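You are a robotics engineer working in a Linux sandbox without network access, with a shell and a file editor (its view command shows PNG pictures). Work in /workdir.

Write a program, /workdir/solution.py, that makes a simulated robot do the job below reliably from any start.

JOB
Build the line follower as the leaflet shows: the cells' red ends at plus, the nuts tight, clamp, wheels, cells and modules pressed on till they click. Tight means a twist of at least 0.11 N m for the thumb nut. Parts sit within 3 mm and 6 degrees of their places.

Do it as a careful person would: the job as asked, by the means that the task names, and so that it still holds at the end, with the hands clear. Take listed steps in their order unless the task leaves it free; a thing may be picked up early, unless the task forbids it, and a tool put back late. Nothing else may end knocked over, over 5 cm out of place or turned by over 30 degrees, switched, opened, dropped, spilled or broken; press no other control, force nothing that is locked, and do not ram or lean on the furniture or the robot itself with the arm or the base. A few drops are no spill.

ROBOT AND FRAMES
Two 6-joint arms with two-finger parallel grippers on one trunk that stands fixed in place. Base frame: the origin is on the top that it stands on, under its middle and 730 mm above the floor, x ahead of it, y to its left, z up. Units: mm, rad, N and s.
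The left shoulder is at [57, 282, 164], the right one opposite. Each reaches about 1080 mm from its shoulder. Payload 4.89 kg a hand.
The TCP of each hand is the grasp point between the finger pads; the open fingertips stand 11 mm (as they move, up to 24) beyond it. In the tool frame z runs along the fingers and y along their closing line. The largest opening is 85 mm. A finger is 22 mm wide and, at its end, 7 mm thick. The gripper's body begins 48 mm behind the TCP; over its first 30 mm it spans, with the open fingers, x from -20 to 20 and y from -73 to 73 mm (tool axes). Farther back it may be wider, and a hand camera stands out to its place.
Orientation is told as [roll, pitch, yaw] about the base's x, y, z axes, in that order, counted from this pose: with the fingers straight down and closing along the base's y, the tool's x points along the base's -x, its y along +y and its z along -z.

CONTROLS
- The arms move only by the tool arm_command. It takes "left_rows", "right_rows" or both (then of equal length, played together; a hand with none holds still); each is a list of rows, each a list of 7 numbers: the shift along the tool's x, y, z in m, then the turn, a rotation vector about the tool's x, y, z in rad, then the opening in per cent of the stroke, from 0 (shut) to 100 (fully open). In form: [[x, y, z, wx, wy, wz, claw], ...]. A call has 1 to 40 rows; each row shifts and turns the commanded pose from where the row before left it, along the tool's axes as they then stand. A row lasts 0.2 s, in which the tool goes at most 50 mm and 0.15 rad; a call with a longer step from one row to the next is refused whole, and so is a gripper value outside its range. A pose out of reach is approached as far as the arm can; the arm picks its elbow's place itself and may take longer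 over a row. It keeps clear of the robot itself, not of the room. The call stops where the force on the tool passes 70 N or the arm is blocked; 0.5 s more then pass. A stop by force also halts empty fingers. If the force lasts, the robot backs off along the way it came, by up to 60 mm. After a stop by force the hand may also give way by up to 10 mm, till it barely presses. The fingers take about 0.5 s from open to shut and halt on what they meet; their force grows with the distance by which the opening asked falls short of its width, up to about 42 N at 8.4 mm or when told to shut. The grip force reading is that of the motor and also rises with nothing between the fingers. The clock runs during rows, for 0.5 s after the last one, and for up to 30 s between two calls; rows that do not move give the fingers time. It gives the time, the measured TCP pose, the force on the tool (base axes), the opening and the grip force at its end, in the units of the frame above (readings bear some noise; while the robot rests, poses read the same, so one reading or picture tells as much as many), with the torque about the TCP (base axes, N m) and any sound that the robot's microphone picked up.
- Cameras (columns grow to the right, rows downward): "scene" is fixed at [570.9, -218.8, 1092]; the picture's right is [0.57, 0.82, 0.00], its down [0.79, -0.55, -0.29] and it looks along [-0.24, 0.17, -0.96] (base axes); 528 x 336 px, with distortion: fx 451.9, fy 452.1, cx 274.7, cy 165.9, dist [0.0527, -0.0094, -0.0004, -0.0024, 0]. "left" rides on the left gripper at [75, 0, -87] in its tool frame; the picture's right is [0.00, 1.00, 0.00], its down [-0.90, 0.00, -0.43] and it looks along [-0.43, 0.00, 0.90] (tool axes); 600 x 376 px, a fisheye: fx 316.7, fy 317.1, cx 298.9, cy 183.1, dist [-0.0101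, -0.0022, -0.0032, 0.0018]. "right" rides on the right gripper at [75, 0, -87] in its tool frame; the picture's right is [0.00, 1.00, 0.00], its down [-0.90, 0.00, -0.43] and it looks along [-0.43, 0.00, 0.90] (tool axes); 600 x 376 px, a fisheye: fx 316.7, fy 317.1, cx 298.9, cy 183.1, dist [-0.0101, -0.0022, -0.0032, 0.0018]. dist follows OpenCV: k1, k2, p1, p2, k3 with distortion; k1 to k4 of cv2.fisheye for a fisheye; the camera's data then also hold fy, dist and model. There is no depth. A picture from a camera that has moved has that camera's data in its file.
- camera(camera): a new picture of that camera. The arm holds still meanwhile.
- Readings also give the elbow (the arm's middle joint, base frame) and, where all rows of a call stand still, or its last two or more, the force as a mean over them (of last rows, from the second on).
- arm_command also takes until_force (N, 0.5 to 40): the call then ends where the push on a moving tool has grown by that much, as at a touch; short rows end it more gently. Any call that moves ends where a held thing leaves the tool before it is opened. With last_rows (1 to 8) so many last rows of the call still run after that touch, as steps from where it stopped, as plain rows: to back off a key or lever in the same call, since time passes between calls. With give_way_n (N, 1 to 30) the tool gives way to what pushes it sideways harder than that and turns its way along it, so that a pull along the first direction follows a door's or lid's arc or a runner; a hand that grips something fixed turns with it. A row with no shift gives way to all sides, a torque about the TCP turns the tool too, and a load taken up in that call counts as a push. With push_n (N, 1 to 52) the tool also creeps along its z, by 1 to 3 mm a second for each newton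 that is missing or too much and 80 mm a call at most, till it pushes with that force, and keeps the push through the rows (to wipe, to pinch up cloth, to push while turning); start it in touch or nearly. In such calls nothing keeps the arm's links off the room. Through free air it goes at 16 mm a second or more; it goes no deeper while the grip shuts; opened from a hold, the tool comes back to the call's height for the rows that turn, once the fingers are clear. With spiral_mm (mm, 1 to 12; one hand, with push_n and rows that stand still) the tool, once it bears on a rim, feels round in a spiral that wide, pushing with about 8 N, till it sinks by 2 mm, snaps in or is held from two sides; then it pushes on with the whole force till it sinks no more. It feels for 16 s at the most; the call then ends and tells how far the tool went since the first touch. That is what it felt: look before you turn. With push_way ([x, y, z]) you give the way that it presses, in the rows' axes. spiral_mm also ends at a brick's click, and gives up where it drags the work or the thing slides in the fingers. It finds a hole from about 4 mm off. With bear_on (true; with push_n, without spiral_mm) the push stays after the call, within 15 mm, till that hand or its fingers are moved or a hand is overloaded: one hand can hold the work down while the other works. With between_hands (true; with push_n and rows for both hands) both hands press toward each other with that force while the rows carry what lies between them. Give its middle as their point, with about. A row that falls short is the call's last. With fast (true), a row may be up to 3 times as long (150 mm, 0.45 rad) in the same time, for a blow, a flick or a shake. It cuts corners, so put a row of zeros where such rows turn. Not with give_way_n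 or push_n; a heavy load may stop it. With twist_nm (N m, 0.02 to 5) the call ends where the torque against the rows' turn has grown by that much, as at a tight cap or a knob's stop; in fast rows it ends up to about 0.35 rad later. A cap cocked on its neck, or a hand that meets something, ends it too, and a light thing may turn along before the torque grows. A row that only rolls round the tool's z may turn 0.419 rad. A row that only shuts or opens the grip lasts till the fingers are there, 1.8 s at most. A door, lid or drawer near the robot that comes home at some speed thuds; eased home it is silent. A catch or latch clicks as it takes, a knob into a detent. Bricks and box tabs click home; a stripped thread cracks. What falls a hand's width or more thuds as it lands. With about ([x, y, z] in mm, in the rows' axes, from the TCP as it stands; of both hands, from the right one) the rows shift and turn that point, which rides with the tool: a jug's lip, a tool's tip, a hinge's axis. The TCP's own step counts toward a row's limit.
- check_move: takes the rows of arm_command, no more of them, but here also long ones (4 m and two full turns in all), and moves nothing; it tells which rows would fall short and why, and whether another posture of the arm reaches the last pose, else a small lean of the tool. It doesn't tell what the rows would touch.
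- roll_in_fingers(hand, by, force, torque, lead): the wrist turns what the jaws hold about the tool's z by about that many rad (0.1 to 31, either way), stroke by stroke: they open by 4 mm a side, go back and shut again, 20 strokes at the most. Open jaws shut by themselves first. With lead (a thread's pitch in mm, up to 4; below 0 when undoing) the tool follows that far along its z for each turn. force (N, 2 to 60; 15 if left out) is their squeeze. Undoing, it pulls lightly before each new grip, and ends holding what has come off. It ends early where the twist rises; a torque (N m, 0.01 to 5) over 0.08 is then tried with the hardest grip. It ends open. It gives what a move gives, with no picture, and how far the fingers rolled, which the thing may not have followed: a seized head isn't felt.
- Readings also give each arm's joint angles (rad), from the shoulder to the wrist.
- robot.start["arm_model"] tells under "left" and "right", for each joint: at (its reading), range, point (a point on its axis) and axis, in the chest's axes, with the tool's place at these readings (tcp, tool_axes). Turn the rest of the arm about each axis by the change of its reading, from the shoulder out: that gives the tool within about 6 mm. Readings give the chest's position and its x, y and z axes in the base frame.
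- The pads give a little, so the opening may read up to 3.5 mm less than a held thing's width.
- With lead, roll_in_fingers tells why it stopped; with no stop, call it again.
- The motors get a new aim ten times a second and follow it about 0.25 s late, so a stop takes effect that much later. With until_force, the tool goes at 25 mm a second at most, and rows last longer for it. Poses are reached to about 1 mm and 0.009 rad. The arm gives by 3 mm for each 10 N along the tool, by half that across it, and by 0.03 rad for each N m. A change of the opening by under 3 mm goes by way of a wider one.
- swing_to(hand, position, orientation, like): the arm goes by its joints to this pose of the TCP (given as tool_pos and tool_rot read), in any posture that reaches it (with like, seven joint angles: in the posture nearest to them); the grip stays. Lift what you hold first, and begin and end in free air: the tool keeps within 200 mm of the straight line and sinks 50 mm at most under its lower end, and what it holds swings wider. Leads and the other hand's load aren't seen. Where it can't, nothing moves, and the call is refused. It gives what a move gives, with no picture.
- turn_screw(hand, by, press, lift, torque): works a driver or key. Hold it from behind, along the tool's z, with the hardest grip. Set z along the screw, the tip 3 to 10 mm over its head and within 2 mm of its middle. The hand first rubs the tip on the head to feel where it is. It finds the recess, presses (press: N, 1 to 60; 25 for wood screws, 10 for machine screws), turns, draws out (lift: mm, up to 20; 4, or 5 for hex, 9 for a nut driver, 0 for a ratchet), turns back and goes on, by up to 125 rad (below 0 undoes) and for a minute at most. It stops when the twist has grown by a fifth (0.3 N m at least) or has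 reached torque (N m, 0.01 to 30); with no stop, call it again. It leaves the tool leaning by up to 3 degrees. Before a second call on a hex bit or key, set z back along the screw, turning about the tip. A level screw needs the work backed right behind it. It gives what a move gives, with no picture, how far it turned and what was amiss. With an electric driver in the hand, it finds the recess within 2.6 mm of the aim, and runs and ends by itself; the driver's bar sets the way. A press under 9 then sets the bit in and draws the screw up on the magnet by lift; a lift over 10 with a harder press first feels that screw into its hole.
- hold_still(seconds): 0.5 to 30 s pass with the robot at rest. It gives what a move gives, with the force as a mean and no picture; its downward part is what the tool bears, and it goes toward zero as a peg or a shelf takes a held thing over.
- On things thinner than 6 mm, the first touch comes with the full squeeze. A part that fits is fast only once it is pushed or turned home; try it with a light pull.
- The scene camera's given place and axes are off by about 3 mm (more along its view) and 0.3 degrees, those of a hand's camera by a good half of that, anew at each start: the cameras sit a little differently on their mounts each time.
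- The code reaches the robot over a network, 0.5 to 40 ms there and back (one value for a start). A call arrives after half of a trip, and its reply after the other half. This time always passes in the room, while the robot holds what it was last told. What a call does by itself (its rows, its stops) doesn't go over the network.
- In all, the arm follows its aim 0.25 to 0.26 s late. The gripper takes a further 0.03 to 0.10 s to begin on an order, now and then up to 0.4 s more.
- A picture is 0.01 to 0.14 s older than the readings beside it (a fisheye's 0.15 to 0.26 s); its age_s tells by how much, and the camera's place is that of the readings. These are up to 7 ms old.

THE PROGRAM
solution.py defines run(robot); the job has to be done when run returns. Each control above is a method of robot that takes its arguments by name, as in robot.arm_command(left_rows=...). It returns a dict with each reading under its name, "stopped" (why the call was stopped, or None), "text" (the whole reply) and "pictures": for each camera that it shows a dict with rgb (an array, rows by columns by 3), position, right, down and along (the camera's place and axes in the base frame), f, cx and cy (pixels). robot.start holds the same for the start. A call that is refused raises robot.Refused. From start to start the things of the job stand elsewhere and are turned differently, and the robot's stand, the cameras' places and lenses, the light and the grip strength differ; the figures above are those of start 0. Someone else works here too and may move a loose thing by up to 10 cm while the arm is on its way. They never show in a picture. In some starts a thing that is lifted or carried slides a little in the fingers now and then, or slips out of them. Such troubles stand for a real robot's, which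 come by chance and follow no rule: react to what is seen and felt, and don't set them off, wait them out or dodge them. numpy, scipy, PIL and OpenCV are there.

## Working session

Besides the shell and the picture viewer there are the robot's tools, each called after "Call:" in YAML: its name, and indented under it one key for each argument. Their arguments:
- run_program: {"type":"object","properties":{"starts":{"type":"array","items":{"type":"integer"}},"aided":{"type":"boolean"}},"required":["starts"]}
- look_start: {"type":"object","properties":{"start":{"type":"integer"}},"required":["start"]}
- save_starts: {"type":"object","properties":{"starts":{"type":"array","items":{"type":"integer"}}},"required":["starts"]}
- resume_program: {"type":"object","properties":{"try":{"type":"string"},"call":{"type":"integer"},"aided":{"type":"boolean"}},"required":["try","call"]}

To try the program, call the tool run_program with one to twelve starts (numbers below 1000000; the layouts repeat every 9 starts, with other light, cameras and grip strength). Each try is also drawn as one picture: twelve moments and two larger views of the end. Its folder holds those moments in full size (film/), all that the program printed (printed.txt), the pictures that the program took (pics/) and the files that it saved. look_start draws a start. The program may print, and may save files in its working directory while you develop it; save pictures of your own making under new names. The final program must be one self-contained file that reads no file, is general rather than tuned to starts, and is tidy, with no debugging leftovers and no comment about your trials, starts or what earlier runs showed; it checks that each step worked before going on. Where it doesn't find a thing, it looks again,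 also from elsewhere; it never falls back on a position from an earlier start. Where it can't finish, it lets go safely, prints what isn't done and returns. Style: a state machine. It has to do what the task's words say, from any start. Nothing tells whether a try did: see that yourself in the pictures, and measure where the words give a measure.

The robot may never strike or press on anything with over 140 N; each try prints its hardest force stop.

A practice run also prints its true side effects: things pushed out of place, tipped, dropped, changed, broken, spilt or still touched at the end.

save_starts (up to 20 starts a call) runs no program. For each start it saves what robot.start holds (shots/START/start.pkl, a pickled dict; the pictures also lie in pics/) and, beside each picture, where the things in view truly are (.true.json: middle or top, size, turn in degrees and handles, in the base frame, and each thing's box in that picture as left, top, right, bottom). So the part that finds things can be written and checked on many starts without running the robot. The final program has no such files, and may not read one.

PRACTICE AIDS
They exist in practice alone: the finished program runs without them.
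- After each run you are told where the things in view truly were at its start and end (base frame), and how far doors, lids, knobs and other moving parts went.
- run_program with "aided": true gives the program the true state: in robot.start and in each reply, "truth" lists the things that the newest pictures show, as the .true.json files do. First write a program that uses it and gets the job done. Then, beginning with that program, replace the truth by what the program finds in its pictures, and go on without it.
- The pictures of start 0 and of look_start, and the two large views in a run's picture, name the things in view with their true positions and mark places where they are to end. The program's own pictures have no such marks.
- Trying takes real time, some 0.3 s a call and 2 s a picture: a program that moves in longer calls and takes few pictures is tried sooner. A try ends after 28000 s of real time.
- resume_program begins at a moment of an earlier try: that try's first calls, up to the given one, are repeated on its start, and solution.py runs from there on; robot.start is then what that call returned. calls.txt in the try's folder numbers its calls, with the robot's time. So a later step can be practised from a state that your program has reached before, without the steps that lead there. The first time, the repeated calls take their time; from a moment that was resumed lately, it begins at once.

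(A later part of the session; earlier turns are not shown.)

```bash
cd /workdir; ls; ls dev src; wc -l src/*.py; cat dev/cfg.py; cat solution.py | head -30
```

```text
dev
pics
runs
shots
solution.py
src
start0
v
dev:
__pycache__
ba.py
build.py
cam.py
cfg.py
chassis.json
d0.npy
d2.npy
e1.py
e2.py
e3.py
e4.py
e5.py
ed.py
ends.py
final.py
fit0.py
fit_chassis.py
fit_parts.py
harness.py
layout.py
lg.py
lib.py
m.py
m2.npy
mont.py
nuttest.py
nuttest2.py
off.py
ortho.py
paints.pkl
pfit.py
phys.py
poses7.pkl
rd.py
solution_v1.py
stub.py
t1.py
t10.py
t11.py
t12.py
t13.py
t14.py
t15.py
t16.py
t17.py
t18.py
t19.py
t2.py
t20.py
t21.py
t22.py
t23.py
t24.py
t3.py
t30.py
t31.py
t32.py
t33.py
t34.py
t35.py
t36.py
t37.py
t4.py
t40.py
t41.py
t42.py
t43.py
t44.py
t45.py
t46.py
t47.py
t48.py
t49.py
t5.py
t50.py
t51.py
t52.py
t53.py
t54.py
t55.py
t56.py
t57.py
t58.py
t59.py
t6.py
t60.py
t61.py
t7.py
t8.py
t9.py
tz.py
xlib.py

src:
a_geometry.py
b_camera.py
c_arm.py
d_kit.py
e_vision.py
f_search.py
g_plan.py
h_job.py
  175 src/a_geometry.py
   60 src/b_camera.py
  169 src/c_arm.py
  210 src/d_kit.py
  260 src/e_vision.py
  272 src/f_search.py
  249 src/g_plan.py
  428 src/h_job.py
 1823 total
DROP=0.12; OVER=0.6; FIRST=[0]; MOST_SETBACKS=8; BY_KIND={'thumb nut':0.5,'pillar':0.3}
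import sys; sys.path.insert(0,'/workdir/dev')
import harness
def run(robot): harness.go(robot)
```

```bash
cd /workdir; cat src/h_job.py
```

```text
# ------------------------------------------------------------------------------------------------
# The job: each state does one thing, checks it, and returns the next state.
# ------------------------------------------------------------------------------------------------

SEATED = (3, 3, 0.005, 0.002, 0.002, 2)
NUT_TWIST, NUT_LEAD, NUT_STROKE, NUT_TRAVEL = 0.22, 0.7, 5.4, 4.1
MOST_SETBACKS, MOST_PLANS, MOST_MISSES = 8, 25, 4


def note(*a):
    pass


class Build:
    def __init__(self, robot):
        self.robot, self.arm = robot, Arm(robot, "right")
        self.mounting = inverse(self.arm.pose) @ View(robot.start["pictures"]["right"]).pose
        self.bench = self.planner = self.plan = self.held = self.imprint = self.goal = self.last_seen = None
        self.calibrated, self.excused, self.setbacks, self.plans, self.misses = False, None, 0, 0, 0

    def run(self):
        state = self.make_room
        while state:
            try:
                state = state()
            except (Trouble, self.robot.Refused, ValueError, IndexError) as trouble:
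                print(f"{state.__name__}: {trouble}")
                self.setbacks += 1
                state = self.recover if self.setbacks <= MOST_SETBACKS + 2 * bool(self.held) else self.give_up

    # Moving and looking

    def travel(self, goal, opening=None):
        """Goes low over everything to the goal; the fingers change their opening once they are clear."""
        arm = self.arm
        way = self.planner.route(goal, max(arm.width, opening or 0), self.held)
        if opening and abs(opening - arm.opening) > 1 and way[0][2, 3] > arm.aim[2, 3] + 3:
            arm.move(way.pop(0))
        arrived = arm.move(*way, opening=opening, rest=3)
        self.check_grip()
        if not arrived:
            raise Trouble("the arm did not get there")

    def check_grip(self):
        if self.held and self.arm.width < 0.5 * self.plan.grip.width:
            self.held, self.last_seen = None, self.arm.pose[:3, 3]
            raise Trouble(f"the {self.plan.thing.kind.name} slipped out")

    def look(self):
        data = self.arm.call("camera", camera="right")["pictures"]["right"]
        return Sight(data, self.arm.pose, self.arm.width, self.mounting, self.bench.things())

    def look_at(self, target, distance, wish=None):
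        wish = upright(yaw_and_lean(self.arm.pose[:3, :3])[0]) if wish is None else wish
        self.travel(self.planner.viewpoint(target, distance, wish), STROKE)
        return self.look()

    def look_round(self, target, yaw, views):
        """Pictures of the target from several headings, pitches and distances."""
        return [self.look_at(target, distance, upright(yaw + np.radians(heading)) @ spin(Y * np.radians(pitch)))
                for heading, pitch, distance in views]

    def look_out(self, bearing):
        """A picture from high up, for when the kit is not known yet."""
        arm = self.arm
        raised = moved(arm.aim, Z * max(300 - arm.aim[2, 3], 0))
        goal = pose(arm.chain.point[0] * [1, 1, 0] + spin(Z * bearing) @ (440, 0, 380), upright(bearing))
        arm.move(raised, *arm.sweep(raised, arm.joints, goal), rest=3)
        return View(arm.call("camera", camera="right")["pictures"]["right"])

    def take_stock(self, sight, fallen=False):
        """Forgets the loose parts that are not where they were, and adds those that are new in the picture."""
        bench = self.bench
        for thing in list(bench.loose):
            if sight.sees(sight.project(thing.place), 12):
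                before = thing.pose
                if thing.stray:
                    refine([thing], [sight], bench.things(thing), (1, 1, 0.1, 0.2, 0.2, 2), searches=(2.5, 1.5))
                else:
                    refine_at_rest(thing, sight, bench.things(thing), bench.ground, (6, 3, 1.5))
                rating = rate(thing, sight, bench.things(thing))
                if not rating.good or rating.seen < 0.8:
                    thing.pose = before
                if rating.absent and rating.seen > 0.7:
                    note("forgot", thing, rating)
                    bench.loose.remove(thing)
        kinds = [kind for kind in KINDS if bench.wanted(kind)]
        for thing in Search(sight, bench.things(), bench.ground).parts(kinds, fallen):
            bench.loose = [known for known in bench.loose if np.linalg.norm((known.place - thing.place)[:2]) > 12] + [thing]
            note("found", thing)

    def measure_chassis(self, sight, others):
        bench = self.bench
        others = [bench.tray, *bench.loose, *others]
        before = bench.chassis.pose  # dev
        refine(bench.assembly, [sight], others, SEATED, searches=(5, 2.5, 1.5))
        note("chassis", gap(before, bench.chassis.pose), rate(bench.chassis, sight, others + bench.assembly[1:]))

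    # The states

    def make_room(self):
        """Folds the left wrist up, so that the right hand has the whole tray."""
        left = Arm(self.robot, "left")
        start = left.joints
        folded = np.minimum(start + [0, 0, 0, 0.45, 1.3, 0], left.chain.range[:, 1] - 0.08)
        to_tool = left.aim @ inverse(left.chain.forward(start)[0])
        left.move(*[to_tool @ left.chain.forward(q)[0] for q in np.linspace(start, folded, 11)[1:]])
        return self.find_kit

    def find_kit(self):
        """Finds the chassis from afar, and then from above which way round it lies."""
        views = [self.look_out((-0.6, 0.7, 0, 1.3)[self.setbacks % 4])] if self.setbacks else []
        views.append(View(self.arm.call("camera", camera="scene")["pictures"]["scene"]))
        for guess in itertools.chain(*map(red_plates, views)):
            self.bench = Bench(guess @ turn(Z, 180 * (apply(inverse(guess), self.arm.aim[:3, 3])[1] > 0)))
            self.planner = Planner(self.arm, self.bench, self.mounting, self.setbacks)
            sight = self.look_at(guess[:3, 3], 290)
            rated = []
            for place, heading in itertools.product([guess] + red_plates(sight)[:1], (0, 180)):
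                chassis = Thing(CHASSIS, place @ turn(Z, heading))
                refine([chassis], [sight], [], (20, 20, 5, 0.002, 0.002, 10), searches=(12, 8, 5, 3, 1.5))
                rated.append((rate(chassis, sight, [Thing(TRAY, chassis.pose)]), chassis))
            rating, chassis = max(rated, key=lambda pair: pair[0].gain * pair[0].edges)
            if rating.good:
                self.bench.tray.pose = self.bench.chassis.pose = chassis.pose
                return self.calibrate
        raise Trouble("the kit was not found")

    def calibrate(self):
        """Measures the chassis from all sides, and with it how the camera sits on the hand."""
        bench = self.bench
        sights = self.look_round(bench.chassis.place, yaw_and_lean(self.arm.pose[:3, :3])[0], (
            (-90, 22, 170), (-90, -15, 230), (0, -20, 170), (0, 22, 230), (90, 22, 170), (90, -15, 230)))
        self.mounting = refine([bench.chassis], sights, [bench.tray], (10, 10, 10, 0.002, 0.002, 5),
                               searches=(6, 4, 2.5, 1.5), mounting=self.mounting)
        bench.tray.pose = bench.chassis.pose
        if np.median([rate(bench.chassis, sight, [bench.tray]).edges for sight in sights]) < 0.5:
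            raise Trouble("the chassis could not be measured")
        self.calibrated, self.setbacks, self.last_seen = True, 0, bench.chassis.place
        return self.survey

    def survey(self):
        """Looks along the tray until all parts are found; after a setback, for fallen ones too."""
        bench = self.bench
        along = bench.tray.pose[:3, 0] * np.sign(bench.tray.pose[:3, 0] @ (bench.tray.place - self.arm.chain.point[0]))
        wish = upright(np.arctan2(along[1], along[0]) + 0.5 * (self.setbacks % 3 - 1) * (self.setbacks > 0))
        sights = []
        for distance in np.linspace(370, -270, 7) - 25 * (self.setbacks % 3):
            sights.append(self.look_at(bench.tray.place + along * distance + Z * FLOOR, 220, wish))
            self.take_stock(sights[-1], self.setbacks > 0)
            if not bench.missing():
                break
        bench.nests = bench.nests or [Thing(thing.kind, thing.pose) for thing in bench.loose]
        missing = bench.missing()
        if missing and (self.setbacks < 2 or self.next_seat().kind in missing):
            leads = Hunt(missing[0], sights, bench.things(), bench.ground).seeds(bench.tray.pose, 470, 200)
            self.last_seen = (leads[0], leads[0], bench.chassis.place, *leads[1:])[self.setbacks % 5]
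            raise Trouble(f"not every {missing[0].name} was found")
        self.excused = missing
        return self.choose

    def search(self):
        """Looks from four sides for a part that got lost, or that may lie any way."""
        bench, place = self.bench, self.last_seen
        bearing = place - self.arm.chain.point[0]
        sights = self.look_round(place * [1, 1, 0] + 50 * Z, np.arctan2(bearing[1], bearing[0]) + 0.2 * (self.setbacks % 4 - 1),
                                 ((0, 22, 230), (-100, -8, 230), (0, -12, 230), (100, -8, 230)))
        hunt = Hunt(bench.missing()[0], sights, bench.things(), bench.ground)
        thing = hunt.find(place, bench.chassis.pose @ self.next_seat().pose)
        note("found", thing)
        if thing:
            if abs(lowest(thing.kind, thing.pose) - bench.ground) < 2.5:
                thing.pose = grounded(thing.kind, thing.pose, bench.ground)
            self.last_seen = thing.place
            bench.loose.append(thing)
        return self.choose

    def next_seat(self):
        return next((seat for seat in SEATS if seat not in self.bench.fitted), None)

    def choose(self):
        """Plans the leaflet's next step; a part that has fallen is taken before its fellows."""
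        bench, seat = self.bench, self.next_seat()
        if seat is None:
            return self.finish
        self.plans += 1
        if self.setbacks > MOST_SETBACKS or self.plans > MOST_PLANS:
            return self.give_up
        if bench.missing() and (bench.missing() != self.excused or seat.kind in self.excused):
            return self.survey
        things = [thing for thing in bench.loose if thing.kind is seat.kind]
        surplus = len(things) > bench.wanted(seat.kind)
        astray = [thing for thing in things if thing.stray or bench.astray(thing) and not surplus][-1:]
        self.planner = Planner(self.arm, bench, self.mounting, self.setbacks, astray)
        self.plan = self.planner.to_seat(astray or things, seat) or self.planner.aside(astray or things, seat)
        if not self.plan:
            raise Trouble(f"there is no way to take the {seat.name}")
        self.plan.thing.pose, self.misses = self.plan.origin, 0
        self.goal = inverse(self.bench.chassis.pose) @ self.plan.goal
        return self.approach

    def approach(self):
        """Looks at the part from just above it, and from the side if glare hides it."""
        bench, plan, thing = self.bench, self.plan, self.plan.thing
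        hover, count, self.last_seen = backed(thing.pose @ plan.hold, HOVER), len(bench.loose), thing.place
        for aside in (0, 45, -45):
            self.travel(self.planner.above(hover @ shift(y=aside)), STROKE)
            sight = self.look()
            self.take_stock(sight, self.setbacks > 0)
            if thing not in bench.loose or np.linalg.norm(thing.place - plan.origin[:3, 3]) > 6:
                return self.choose
            rating = rate(thing, sight, bench.things(thing))
            note("hover", thing, rating)
            if rating.good or thing.stray:
                return self.grasp if len(bench.loose) == count else self.choose
        bench.loose.remove(thing)
        raise Trouble(f"the {thing.kind.name} could not be made out")

    def grasp(self):
        arm, plan, thing = self.arm, self.plan, self.plan.thing
        pick = thing.pose @ plan.hold
        arm.move(backed(pick, HOVER), backed(pick, 30), opening=plan.opening, rest=2)
        if not any(arm.move(pick, step=5, until_force=6) for _ in range(2)) and np.linalg.norm(gap(arm.pose, pick)[:3]) > 3:
            raise Trouble(f"the fingers met something at the {thing.kind.name}")
        arm.settle(pick, 0.8, 2)
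        arm.move(opening=0, rest=2)
        note("shut", arm.width, gap(pick, arm.pose))
        if not -3.5 < arm.width - plan.grip.width < 2.5:
            arm.move(opening=plan.opening)
            raise Trouble(f"the {thing.kind.name} is not between the fingers")
        nominal = inverse(plan.hold)
        self.held = Thing(thing.kind, nudged(nominal, gap(nominal, inverse(arm.pose) @ thing.pose) * [1, 0, 1, 0, 1, 0]))
        self.imprint = Imprint(self.look(), self.held, plan.grip.point)
        self.bench.loose.remove(thing)
        if plan.fallen_in:
            return self.insert
        arm.move(moved(arm.aim, 14 * Z), step=10)
        self.check_grip()
        return self.carry

    def way_in(self):
        """The tool's pose with the part at its goal, the way there, and how far ahead of it the part engages."""
        chassis, seat = self.bench.chassis.pose, self.plan.seat
        way, engage = (chassis[:3, :3] @ seat.way, seat.engage) if seat else (-Z, 2)
        return chassis @ self.goal @ inverse(self.held.pose), way, engage

    def carry(self):
        """Brings the part just short of its place, and measures it and the chassis in one picture."""
        arm, held, plan = self.arm, self.held, self.plan
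        home, way, engage = self.way_in()
        short = moved(home, -way * (engage + 8 - SAG * way[2]))
        if np.linalg.norm(np.cross(gap(arm.aim, short)[:3], way)) > 8:
            self.travel(short)
        else:
            arm.move(short, step=10, rest=3)
        sight = self.look()
        self.check_grip()
        expected, held.pose = held.pose, self.imprint.compare(sight, may_tilt=held.kind not in (PILLAR, NUT))
        note("in hand", gap(expected, held.pose))
        self.measure_chassis(sight, [Thing(held.kind, arm.pose @ held.pose)])
        if np.linalg.norm(gap(expected, held.pose) * [1, 1, 1, 30, 30, 30]) > 2:
            part = Thing(held.kind, self.bench.chassis.pose @ self.goal)
            if not self.planner.placing(part, plan.grip, inverse(held.pose), way)[0]:
                if plan.seat:
                    raise Trouble(f"the {held.kind.name} has slid too far in the fingers")
                askew = pose(part.place, (home @ held.pose)[:3, :3])
                self.goal = inverse(self.bench.chassis.pose) @ grounded(held.kind, askew, lowest(held.kind, part.pose))
        return self.insert

    def insert(self):
        """Feels the part into its place and presses it home."""
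        arm, plan, seat = self.arm, self.plan, self.plan.seat
        home, way, engage = self.way_in()
        push, probes = (seat.push, seat.probes) if seat else (0, ())
        clicks, insist = arm.clicks, self.misses > 0 and not probes
        if probes:
            home = moved(home, probes[self.misses])

        def left():
            return gap(arm.pose, home)[:3] @ way

        def is_home(slack=2):
            return arm.clicks > clicks or left() < slack and not push

        def press(force, **options):
            for _ in range(4):
                before = left()
                rows = 3 + int(max(before - 3, 0) / 2)
                arm.move(rest=rows, push_n=force, push_way=(arm.pose[:3, :3].T @ way).tolist(), **options)
                note("  press", force, *options, left(), gap(home, arm.pose), arm.force, arm.clicks - clicks)
                bears = not push and left() < 1 and -arm.force @ way > 2
                if arm.clicks > clicks or options or bears or before - left() < 1 or left() < -5:
                    break

        if not plan.fallen_in:
            ready = moved(home, -way * (engage + 3.5))
            arm.move(ready, rest=2)
            arm.settle(ready)
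        arm.move(moved(arm.aim, way * (left() + 0.5)), step=2, until_force=5)
        note("  touch", left(), gap(home, arm.pose), arm.force, arm.clicks - clicks)
        self.check_grip()
        press(10 if push else 5)
        if seat and not is_home(seat.slack) and left() > engage - 2.5 and insist:
            press(max(push, 8), spiral_mm=3)
        if seat and not is_home() and (left() < engage - 4 or insist):
            press(push or 12)
        self.check_grip()
        if is_home(seat.slack if seat else 20) or plan.fallen_in and left() < 1:
            return self.tighten if seat and seat.kind is NUT else self.release
        arm.move(moved(arm.aim, -way * max(engage + 6 - left(), 3)), step=5, rest=2)
        self.misses, plan.fallen_in = self.misses + 1, False
        if self.misses == (len(probes) or MOST_MISSES):
            raise Trouble(f"the {self.held.kind.name} does not go into its place")
        return self.carry

    def centre_on_nut(self, height):
        """Sets the open hand upright over the stud."""
        arm, stud = self.arm, (self.bench.chassis.pose @ self.goal)[:3, 3]
        centred = pose(np.r_[stud[:2], height], upright(yaw_and_lean(arm.pose[:3, :3])[0]))
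        arm.settle(centred, 0.6)

    def tighten(self):
        """Spins the nut most of the way down in long strokes, then rolls it in the fingers till it stands the twist."""
        arm, grip, rolled = self.arm, NUT.grips[0], 0
        seated = (self.bench.chassis.pose @ self.goal)[2, 3]
        height = np.clip((arm.pose @ self.held.pose)[2, 3], seated, seated + NUT_TRAVEL)
        height += grip.point[2] - grip.depth - grip.spare + fingertip(grip.width)
        self.held, self.last_seen = None, arm.pose[:3, 3]
        for _ in range(6):
            arm.move(opening=grip.width + 8)
            self.centre_on_nut(height)
            arm.roll(-NUT_STROKE / 2 - arm.joints[5])
            self.centre_on_nut(height)
            arm.move(opening=grip.width - 3)
            if arm.width < grip.width - 2:
                raise Trouble("the nut is not on its stud")
            height -= NUT_LEAD * NUT_STROKE / (2 * np.pi)
            if not arm.roll(NUT_STROKE, twist_nm=NUT_TWIST / 2):
                note("  stroke", arm.width, arm.force, arm.reading("torque") * 100, arm.reply["stopped"])
                break
        arm.move(opening=grip.width + 8)
        arm.roll(-arm.joints[5])
        while rolled < 50 and "hold nothing" not in (arm.reply["stopped"] or ""):
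            self.centre_on_nut(height)
            reply = arm.call("roll_in_fingers", hand="right", by=31, force=15, torque=NUT_TWIST, lead=NUT_LEAD)
            arm.aim, arm.opening, rolled = arm.pose, arm.width, rolled + max(reply["fingers rolled"], 3)
            note("  rolled", rolled, reply["stopped"])
            height = arm.pose[2, 3]
            if "torque asked for" in (reply["stopped"] or ""):
                return self.release
        raise Trouble("the nut did not come tight")

    def release(self):
        arm, self.held, self.last_seen = self.arm, None, self.arm.pose[:3, 3]
        arm.move(opening=max(self.plan.release, arm.opening))
        arm.move(backed(arm.aim, 30), step=15, rest=2)
        return self.inspect

    def inspect(self):
        """Looks whether the part stays where it was put."""
        bench, plan, seat = self.bench, self.plan, self.plan.seat
        thing = Thing(plan.thing.kind, bench.chassis.pose @ self.goal)
        bench.loose.append(thing)
        self.travel(self.planner.above(backed(self.arm.aim, 30)), STROKE)
        if not seat:
            bench.loose.remove(thing)
            return self.search
        sight = self.look()
        self.measure_chassis(sight, [])
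        bench.loose.remove(thing)
        thing.pose = bench.chassis.pose @ seat.pose
        refine([thing], [sight], bench.things(), (3, 3, 0.3, 1, 1, 5))
        rating, off = rate(thing, sight, bench.things()), gap(bench.chassis.pose @ seat.pose, thing.pose)
        note("inspect", off, rating)
        doubtful = rating.absent or rating.edges < 0.42 and not seat.push
        if not plan.fallen_in and (doubtful or np.linalg.norm(off[:3]) > 3 or np.linalg.norm(off[3:]) > 0.1):
            raise Trouble(f"the {seat.name} is not in its place")
        bench.fitted[seat], self.setbacks, self.plans = Thing(seat.kind, bench.chassis.pose @ seat.pose), 0, 0
        return self.choose

    def put_back(self):
        """Sets the part down where it came from or, failing that, on a vacant place."""
        bench, plan = self.bench, self.plan
        at_origin = plan.seat and not plan.thing.stray
        goal = plan.origin if at_origin else bench.vacant(self.held.kind, plan.origin[:3, :3], self.planner.random)
        plan.seat, plan.release, plan.fallen_in, self.misses = None, plan.opening, False, 0
        self.goal = inverse(bench.chassis.pose) @ goal
        return self.carry

    def recover(self):
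        """Gets the hand free and clear, so that the step can be planned anew."""
        arm, bench = self.arm, self.bench
        if not self.calibrated:
            return self.find_kit
        if self.held:
            return self.put_back
        if arm.width < STROKE - 5:
            arm.move(opening=max(arm.width, 10) + 4)
            arm.move(backed(arm.aim, 30), moved(backed(arm.aim, 30), 30 * Z), step=15, rest=2)
        self.planner = Planner(arm, bench, self.mounting, self.setbacks)
        sight = self.look_at(self.last_seen, 220)
        bench.loose = [thing for thing in bench.loose if not thing.stray]
        if not bench.missing():
            self.take_stock(sight, True)
        return self.search if bench.missing() else self.choose

    def give_up(self):
        """Sets down what the hand holds, draws back, and tells what is not done."""
        arm = self.arm
        with contextlib.suppress(self.robot.Refused):
            if self.held:
                arm.move(moved(arm.aim, -Z * (arm.aim[2, 3] - 20)), step=5, until_force=4)
            arm.move(opening=min(arm.width + 8, STROKE))
            arm.move(moved(arm.aim, Z * max(200 - arm.aim[2, 3], 0)), step=20)
        print("Not done:", ", ".join(seat.name for seat in SEATS if not self.bench or seat not in self.bench.fitted))
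        return None

    def finish(self):
        """Draws the hand clear."""
        self.arm.move(moved(self.arm.aim, 100 * Z))
        print("The line follower is built.")
        return None


def run(robot):
    Build(robot).run()
```

```bash
cd /workdir; cp dev/solution_v1.py solution.py; cat src/c_arm.py src/d_kit.py
```

```text
# ------------------------------------------------------------------------------------------------
# The arm
# ------------------------------------------------------------------------------------------------

DOWN = np.diag([-1.0, 1.0, -1.0])
STROKE = 85.0
JOINTS = [0, 1, 3, 4, 5, 6]


class Trouble(Exception):
    """A step did not work out."""


def upright(yaw, lean=np.zeros(3)):
    """The tool's axes: fingers down, turned by yaw, then leant by a level rotation vector."""
    return spin(lean) @ spin(Z * yaw) @ DOWN


def yaw_and_lean(R):
    lean = unit(np.cross(-Z, R[:, 2])) * np.radians(angle_between(-Z, R[:, 2]))
    level = spin(-lean) @ R @ DOWN
    return np.arctan2(level[1, 0], level[0, 0]), lean


def wrap(angle):
    return (angle + np.pi) % (2 * np.pi) - np.pi


class Chain:
    """The kinematics of one arm."""

    def __init__(self, start, side):
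        model, chest = start["arm_model"][side], pose(start["chest position"], np.array(start["chest axes"]).T)
        self.at, self.range = np.array(model["at"])[JOINTS], np.array(model["range"])[JOINTS]
        self.point = apply(chest, model["point"])[JOINTS]
        self.axis = unit(np.array(model["axis"])[JOINTS] @ chest[:3, :3].T)
        self.tool = chest @ pose(model["tcp"], Rotation.from_matrix(np.array(model["tool_axes"]).T).as_matrix())

    def forward(self, q):
        """The tool's pose, and a point and the axis of each joint."""
        T, points, axes = np.eye(4), [], []
        for point, axis, angle in zip(self.point, self.axis, q - self.at):
            points.append(apply(T, point)), axes.append(T[:3, :3] @ axis)
            R = spin(axis * angle)
            T = T @ pose(point - R @ point, R)
        return T @ self.tool, np.array(points), np.array(axes)

    def solve(self, target, q):
        """The joint angles near q that give this pose, or None."""
        weight = np.repeat([1 / 300, 1], 3)
        for _ in range(40):
            T, points, axes = self.forward(q)
            error = gap(T, target) * weight
            if np.linalg.norm(error) < 1e-3:
                q = np.r_[q[:5], wrap(q[5])]
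                return q if ((q > self.range[:, 0] + 0.06) & (q < self.range[:, 1] - 0.06)).all() else None
            J = np.c_[np.cross(axes, T[:3, 3] - points), axes].T * weight[:, None]
            step = np.linalg.solve(J.T @ J + 1e-4 * np.eye(6), J.T @ error)
            q = q + step / max(1, np.abs(step).max() / 0.5)
        return None


class Arm:
    def __init__(self, robot, side):
        self.robot, self.side, self.reply = robot, side, dict(robot.start)
        self.chain = Chain(robot.start, side)
        self.aim, self.opening, self.clicks = self.pose, min(self.width, STROKE), 0

    def call(self, control, **arguments):
        self.reply.update({"stopped": None, **getattr(self.robot, control)(**arguments)})
        self.clicks += any(re.match("heard.*(snap|click)", line) for line in self.reply["text"].splitlines())
        return self.reply

    def reading(self, name):
        return np.array(self.reply[f"{self.side}_{name}"], float)

    @property
    def pose(self):
        return pose(self.reading("tool_pos"), Rotation.from_euler("xyz", self.reading("tool_rot")).as_matrix() @ DOWN)

    @property
    def joints(self):
        return self.reading("joint angles")[JOINTS]

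    @property
    def width(self):
        return float(self.reading("gripper_width"))

    @property
    def force(self):
        return self.reading("force")

    def row(self, A, B):
        step = inverse(A) @ B
        claw = float(np.clip(100 * self.opening / STROKE, 0, 100))
        return [*(step[:3, 3] / 1000).tolist(), *spin_vector(step[:3, :3]).tolist(), claw]

    def line(self, A, B, step=45.0):
        """Poses from A to B, a row apart."""
        whole = gap(A, B)
        n = int(np.ceil(max(np.linalg.norm(whole[:3]) / step, np.linalg.norm(whole[3:]) / 0.14, 1)))
        return [nudged(A, whole * (i + 1) / n) for i in range(n)]

    def move(self, *way, opening=None, step=45.0, rest=1, **options):
        """Goes through these poses and rests for some rows; tells whether the call ran to its end."""
        self.opening = self.opening if opening is None else opening
        poses = [self.aim]
        for target in way:
            poses += self.line(poses[-1], target, step)
        poses += [poses[-1]] * rest
        rows = [self.row(A, B) for A, B in zip(poses, poses[1:])]
        for i in range(0, len(rows), 40):
            if self.call("arm_command", **{f"{self.side}_rows": rows[i:i + 40]}, **options)["stopped"]:
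                break
        miss = gap(self.pose, poses[-1])
        arrived = not self.reply["stopped"] and np.linalg.norm(miss[:3]) < 7 and np.linalg.norm(miss[3:]) < 0.06
        at_ease = rest > 1 and np.linalg.norm(self.force) < 3
        self.aim = self.pose if at_ease or not arrived or "push_n" in options else poses[-1]
        return arrived

    def roll(self, angle, **options):
        """Turns the tool about its own axis; tells whether the call ran to its end."""
        n = int(abs(angle) / 0.41) + 1
        rows = [self.row(np.eye(4), pose(R=spin(Z * angle / n)))] * n + [self.row(np.eye(4), np.eye(4))]
        self.call("arm_command", **{f"{self.side}_rows": rows}, **options)
        self.aim = self.pose
        return not self.reply["stopped"]

    def settle(self, target, tolerance=0.3, tries=4):
        """Corrects the aim until the measured pose is the target."""
        for _ in range(tries):
            miss = gap(self.pose, target)
            if np.linalg.norm(miss[:3] * [1, 1, 0.5]) < tolerance and np.linalg.norm(miss[3:]) < tolerance / 60:
                break
            self.move(nudged(self.aim, miss * 0.8), rest=2)

    def posture(self, T):
        """The joint angles for this pose with the elbow up, or None."""
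        ends = (self.chain.tool, T)
        wrists = [P[:3, 3] - 242 * P[:3, 2] - self.chain.point[0] for P in ends]
        swing = wrap(np.diff([np.arctan2(wrist[1], wrist[0]) for wrist in wrists])[0])
        yaw = np.diff([yaw_and_lean(P[:3, :3])[0] for P in ends])[0]
        q = self.chain.solve(T, self.chain.at + [swing, 0, 0, 0, 0, wrap(swing - yaw)])
        return q if q is not None and 0.35 < q[2] < 2.75 and 0.5 < q[4] < 2.6 and abs(q[5]) < 2.9 else None

    def sweep(self, A, qa, B):
        """Poses from A to B that turn the hand the way round which its last joint allows."""
        qb = self.posture(B)
        if qb is None:
            raise Trouble("a pose is out of reach")
        (yaw_a, lean_a), (yaw_b, lean_b) = yaw_and_lean(A[:3, :3]), yaw_and_lean(B[:3, :3])
        by_joints = (qb[0] - qa[0]) - (qb[5] - qa[5])
        swing = by_joints + wrap(yaw_b - yaw_a - by_joints)
        n = int(max(abs(swing) / 0.55, np.linalg.norm(lean_b - lean_a) / 0.55, 0)) + 1
        return [pose(A[:3, 3] + s * (B - A)[:3, 3], upright(yaw_a + s * swing, lean_a + s * (lean_b - lean_a)))
                for s in (np.arange(n) + 1) / n]

    def reaches(self, *way):
        poses = [self.aim, *way]
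        rows = [self.row(A, B) for A, B in zip(poses, poses[1:])]
        return "every row is in reach" in self.robot.check_move(**{f"{self.side}_rows": rows})["text"]

    def can_go(self, first, *more):
        return self.reaches(*self.sweep(self.aim, self.joints, first), *more)

    def can_work(self, *way):
        return all(self.posture(T) is not None for T in way)


# ------------------------------------------------------------------------------------------------
# The kit. The chassis' frame lies in the middle of its plate's top, y to the rear, x to the side
# of the plus contacts. Each part's frame lies in its middle.
# ------------------------------------------------------------------------------------------------

# Each paint: its colour beside the tray's blue, its darkest shade, and its glare.
PAINTS = [((85, 150, 195), 0.3, 12), ((19, 26, 33), 0.4, 115), ((162, 186, 194), 0.5, 50), ((127, 153, 173), 0.35, 120),
          ((175, 168, 5), 0.12, 130), ((25, 112, 60), 0.55, 150), ((48, 167, 86), 0.3, 60), ((29, 70, 150), 0.42, 140),
          ((154, 35, 32), 0.42, 100), ((22, 156, 163), 0.42, 125), ((109, 133, 153), 0.27, 45), ((118, 122, 80), 0.35, 40),
          ((52, 92, 124), 0.5, 170)]
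TRAY_BLUE, BLACK, WHITE, STEEL, YELLOW, GREEN, LIME, BLUE, RED, TEAL, GREY, BRASS, MIRROR, UNKNOWN = range(14)
BOTH = (-1, 1)
PLATE_HEIGHT, FLOOR = 28.6, -19.6
STUDS = [(-34, 82.3), (34, 82.3), (-34, -65.7), (34, -65.7)]
CRADLES = (-13.8, -44.8)


@dataclass
class Grip:
    """Where the pads may hold a part, how far beyond that point the fingertips must reach, and how much more helps."""
    point: tuple
    axis: np.ndarray
    width: float
    depth: float
    spare: float = 0.0
    cost: float = 0.0


@dataclass(eq=False)
class Kind:
    """A kind of part. It looks the same when turned about round_axis or by a half turn about a flip axis.

    It is packed on one of its first few sides. A shiny part has another look when it lies."""
    name: str
    shape: Shape
    grips: tuple = ()
    round_axis: np.ndarray = None
    flips: tuple = ()
    sides: int = 1
    lying: Shape = None


@dataclass(eq=False)
class Thing:
    """A stray has fallen, and may lie askew or on top of something."""
    kind: Kind
    pose: np.ndarray
    stray: bool = False

    @property
    def place(self):
        return self.pose[:3, 3]

    @property
    def look(self):
        return self.kind.lying if self.kind.lying and abs(self.pose[2, 2]) < 0.7 else self.kind.shape


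@dataclass(eq=False)
class Seat:
    """A part's place on the chassis and the way into it.

    The part engages so many mm ahead of its place. It is home at the click of a push, or else within its slack.
    A part that misses is tried at its probes in turn; without probes, it is felt in along a spiral."""
    name: str
    kind: Kind
    pose: np.ndarray
    engage: float
    push: float = 0.0
    way: tuple = (0, 0, -1)
    slack: float = 2.0
    probes: tuple = ()


TRAY = Kind("tray", Shape(
    [box((3.5, -1, FLOOR - 4.5), (750, 316, 9), TRAY_BLUE)]
    + [box((k * x, y, FLOOR / 2 - 0.75), (w, d, -FLOOR - 1.5), GREY)
       for k in BOTH for x, y, w, d in ((49.6, -17.2, 5.7, 58.6), (30, 96.6, 19.6, 5.7), (37.8, -96.3, 13, 5.7))]))

CHASSIS = Kind("chassis", Shape(
    [box((0, 0, -2), (91, 184.1, 4), RED), box((0, -84.45, 3.65), (25.8, 4.6, 7.3), BLACK)]
    + [rod(2, (x, y, 23), 4.8, 46, UNKNOWN) for x, y in STUDS]
    + [solid for k in BOTH for solid in (
        rod(2, (k * 10, 38.3, 10.7), 10.5, 21.4, RED), rod(2, (k * 10, 38.3, 26), 5.6, 8.6, RED),
        *[box((k * 31.5 + j * 11.3, 38.8, 2.8), (3.3, 67.6, 5.6), RED) for j in BOTH],
        *[box((k * 31.5, 38.8 + j * 32.2, 2.8), (19.3, 3.3, 5.6), RED) for j in BOTH])]
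    + [solid for y in CRADLES for solid in (
        box((0, y, 0.75), (67, 7.5, 1.5), BLACK),
        box((-35.4, y, 8.4), (4.3, 15.8, 16.8), BLACK), box((35.4, y, 8.4), (4.3, 15.8, 16.8), WHITE),
        *[box((k * 24, y + j * 11.1, 6), (5.7, 2.8, 12), BLACK) for k in BOTH for j in BOTH])]))

MOTOR = Kind("motor", Shape(
    bevelled((0, 11.5, 0), (18.7, 37, 22), 1.5, YELLOW)
    + bevelled((0, -28.6, 0), (18.7, 3.2, 22), 1.2, BLACK)
    + [rod(1, (0, -17, 0), 18.2, 20, STEEL), rod(0, (-12.1, 19, 0), 8, 5.4, YELLOW), rod(0, (-19.2, 19, 0), 5.4, 9, WHITE)]),
    (Grip((0, -19, 0), X, 18.8, 0, 3), Grip((0, 0, 0), Y, 61, 0, 3, 25), Grip((0, 0, 0), Z, 22, 0, 3, 10)), sides=2)

CLAMP = Kind("clamp", Shape(
    [box((0, 0, 0), (80, 18, 10), LIME)] + [rod(2, (k * 10, 0, 0), 6.1, 10.1, UNKNOWN) for k in BOTH]),
    (Grip((0, 0, 0), Y, 18, -1, 3), Grip((0, 0, 0), Z, 10, 0, 3, 10), Grip((0, 0, 0), X, 80, -3, 0, 30)), flips=(Z,))

WHEEL = Kind("wheel", Shape(
    [rod(0, (0, 0, 0), 54.4, 17.5, BLACK, 43), rod(0, (0, 0, 0), 55.8, 6, BLACK, 44), rod(0, (2, 0, 0), 45, 13, YELLOW),
     rod(0, (8.75, 0, 0), 43.1, 0.4, STEEL), rod(0, (8.75, 0, 0), 6, 0.6, BLACK)]),
    (Grip((-3, 0, 0), Y, 55.6, 3.5, 1), Grip((0, 0, 0), Y, 55.6, 3.5, 0, 5)), round_axis=X)

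SENSOR = Kind("line sensor", Shape(
    [box((0, 0, 5.7), (56, 24, 1.6), GREEN), box((0, 5, -0.8), (56, 14, 11.4), BLACK),
     box((0, -7, -0.8), (56, 10, 11.4), GREEN)]
    + [rod(2, (x, -7.5, 6.5), 3.6, 0.2, WHITE) for x in (-22, -11, 0, 11, 22)]),
    (Grip((0, 0, 0), Y, 24, 0, 3), Grip((0, 0, 0), X, 56, 0, 3, 20), Grip((0, 0, 0), Z, 13, 0, 3, 10)))

CELL = Kind("cell", Shape(
    [rod(0, (-4.7, 0, 0), 17.9, 53, TEAL), rod(0, (26.5, 0, 0), 17.9, 9.4, RED), rod(0, (0, 0, 0), 8.4, 65, STEEL)]),
    (Grip((0, 0, 0), Y, 18.4, 2.5, 1),), round_axis=X)

TUBES = [Shape([rod(2, (0, 0, 0), 13.6, 35.8, side), rod(2, (0, 0, 0), 13.4, 36, ends), rod(2, (0, 0, 0), 5.2, 36.2, BLACK)])
         for side, ends in ((MIRROR, STEEL), (STEEL, MIRROR))]
PILLAR = Kind("pillar", TUBES[0],
              (Grip((0, 0, 9), Y, 13.6, 2, 3), Grip((0, 0, 0), Z, 36, 0, 3, 20), Grip((0, 0, 14), Y, 13.6, 0, 0, 35)),
              round_axis=Z, flips=(X,), lying=TUBES[1])

DECK = Kind("top deck", Shape(
    [box((0, 0, -5.5), (52, 148, 4), WHITE), box((0, 0, 2), (13.7, 35.8, 11), BLACK),
     box((0, 60, -0.25), (13.5, 7.5, 6.5), BLACK), box((0, -69, -0.25), (21.5, 5.8, 6.5), BLACK)]
    + [box((0, k * 74, -5.5), (90, 20, 4), WHITE) for k in BOTH]
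    + [rod(2, (k * 34, j * 74, -5.5), 5.9, 4.1, UNKNOWN) for k in BOTH for j in BOTH]),
    (Grip((0, 0, 2), Y, 36, -1, 3), Grip((0, 0, 2), X, 13.7, -1, 3, 2), Grip((0, 0, -5.5), X, 52, -0.5, 0, 30)))

NUT = Kind("thumb nut", Shape(
    [rod(2, (0, 0, 1.5), 22.3, 9.5, BLACK), rod(2, (0, 0, 0), 16, 13.6, BLACK), rod(2, (0, 0, -6.8), 8.4, 0.4, BRASS, 4.2)]),
    (Grip((0, 0, 1.5), Y, 22.4, -1, 2), Grip((0, 0, 0), Z, 13.6, 0, 3, 20)), round_axis=Z)

SONAR = Kind("sonar", Shape(
    [box((0, 0, -10.4), (39.7, 15.4, 10.2), BLACK), box((0, 4, 6), (43.2, 2.7, 22.6), BLUE)]
    + [rod(1, (k * 12.5, -1.5, 6.7), *size) for k in BOTH for size in ((15.8, 11, STEEL), (12, 11.2, BLACK))]),
    (Grip((0, -1, 3), Y, 13.5, 2, 3), Grip((0, 0, -3), X, 43.6, 0, 3, 30), Grip((0, 2, 0.9), Z, 32.8, 0, 3, 40)))

DRIVER = Kind("motor driver", Shape(
    [box((0, 0, -5.3), (27.6, 19.7, 9.4), BLACK), box((0, 0, 0.2), (27.6, 19.7, 1.6), RED),
     box((0, 0, 5.25), (15.9, 12.5, 8.5), BLACK)]),
    (Grip((0, 0, -4.5), Y, 19.8, -1, 3), Grip((0, 0, -4.5), X, 27.6, -1, 3, 10), Grip((0, 0, -0.25), Z, 19.5, 0, 3, 20)),
    flips=(Z,))

CONTROLLER = Kind("controller", Shape(
    [box((0, 0, -4.3), (39.8, 57.6, 13.4), BLACK), box((0, 0, 3.2), (39.8, 57.6, 1.6), BLUE),
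     box((0, 23.5, 7.5), (10.8, 9, 7), STEEL), box((0, -6.6, 4.7), (12.2, 12.2, 1.4), BLACK)]
    + [box((k * 17, -4.2, 6.15), (2.8, 39.5, 4.3), BLACK) for k in BOTH]),
    (Grip((0, 0, -3.5), X, 40.2, 0, 3), Grip((0, 0, -3.5), Y, 58, 0, 3, 20), Grip((0, -4, -1.35), Z, 19.3, -4, 6, 20)))

UP_AND_DOWN = tuple(Z * step for step in (0, 0.8, -0.8, 1.6))
ALL_ROUND = (0 * X, 0 * X, *(spin(Z * np.radians(heading)) @ X * 1.5 for heading in (0, 120, 240, 60, 180, 300)))

# The leaflet's steps, in their order.
SEATS = [
    Seat("first motor", MOTOR, shift(-31.5, 38.8, 10.6), 5.6),
    Seat("second motor", MOTOR, shift(31.5, 38.8, 10.6) @ turn(Y, 180), 5.6),
    Seat("clamp", CLAMP, shift(0, 38.3, 27), 8.5, 20),
    Seat("first wheel", WHEEL, shift(-55.3, 57.8, 10.8), 9.5, 12, (1, 0, 0), probes=UP_AND_DOWN),
    Seat("second wheel", WHEEL, shift(55.3, 57.8, 10.7) @ turn(Z, 180), 9.5, 12, (-1, 0, 0), probes=UP_AND_DOWN),
    Seat("line sensor", SENSOR, shift(0, -89.7, 6.5), 7.3, 20),
    *[Seat(f"cell {i + 1}", CELL, shift(0, y, 10.6), 15, 20) for i, y in enumerate(CRADLES)],
    *[Seat(f"pillar {i + 1}", PILLAR, shift(x, y, 18), 46, slack=25) for i, (x, y) in enumerate(STUDS)],
    Seat("top deck", DECK, shift(0, 8.3, 43.5), 10),
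    *[Seat(f"thumb nut {i + 1}", NUT, shift(*STUDS[k], 47), 7, slack=5.3, probes=ALL_ROUND)
      for i, k in enumerate((0, 3, 1, 2))],
    Seat("sonar", SONAR, shift(0, -60.7, 55.5), 6.5, 20),
    Seat("motor driver", DRIVER, shift(0, 68.3, 50), 6.5, 20),
    Seat("controller", CONTROLLER, shift(0, 8.3, 51), 11, 20),
]
KINDS = list(dict.fromkeys(seat.kind for seat in SEATS))


# ------------------------------------------------------------------------------------------------
# The hand, in the tool's frame
# ------------------------------------------------------------------------------------------------

def fingertip(width):
    """How far the fingertips stand beyond the TCP at this opening."""
    return np.sqrt(57.5 ** 2 - (width / 2 - 5.7) ** 2) - 33.3


def bar(a, b, thick, wide, spacing):
    """Points on the skin of a bar from a to b in the y-z plane."""
    a, b = np.r_[0, a], np.r_[0, b]
    axes = [X * wide / 2, unit(np.cross(X, b - a)) * thick / 2, (b - a) / 2]
    steps = [np.linspace(-1, 1, int(2 * np.linalg.norm(v) / spacing) + 2) for v in axes]
    grid = np.stack(np.meshgrid(*steps), -1).reshape(-1, 3)
    return (a + b) / 2 + grid[np.abs(grid).max(1) == 1] @ np.array(axes)


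@functools.lru_cache(maxsize=None)
def hand_pieces(width):
    """The hand's pieces as points, each with the room that it needs; the fingers' pieces come first."""
    h, t = width / 2, fingertip(width)
    crank = (55 + 7 * width / STROKE, -64 - 23 * width / STROKE)
    finger = [((h + 3.5, t), (h + 3.5, t - 37.5), 7, 22, 3.5, 1.2), ((h + 10, t - 8), (h + 10, t - 44), 6, 16, 4, 0.3),
              ((h + 7.5, t - 39), (13, -77), 13, 39, 6, 3), ((h + 4, t - 43), (h + 31, t - 52), 14, 24, 6, 3),
              ((h + 25.5, t - 46), crank, 14, 24, 6, 3)]
    pieces = [(bar(*piece[:5]) * [1, k, 1], piece[5]) for piece in finger for k in BOTH]
    return pieces + [(bar((0, -50), (0, -78), 90, 40, 10), 4), (bar((0, -78), (0, -105), 135, 76, 14), 7),
                     (bar((0, -105), (0, -290), 90, 90, 25), 12), (bar((0, -75), (0, -120), 55, 55, 14) + 70 * X, 7)]


@functools.lru_cache(maxsize=None)
def hand_points(width):
    pieces = hand_pieces(width)
    return np.concatenate([p for p, _ in pieces]), np.concatenate([np.full(len(p), room) for p, room in pieces])
```

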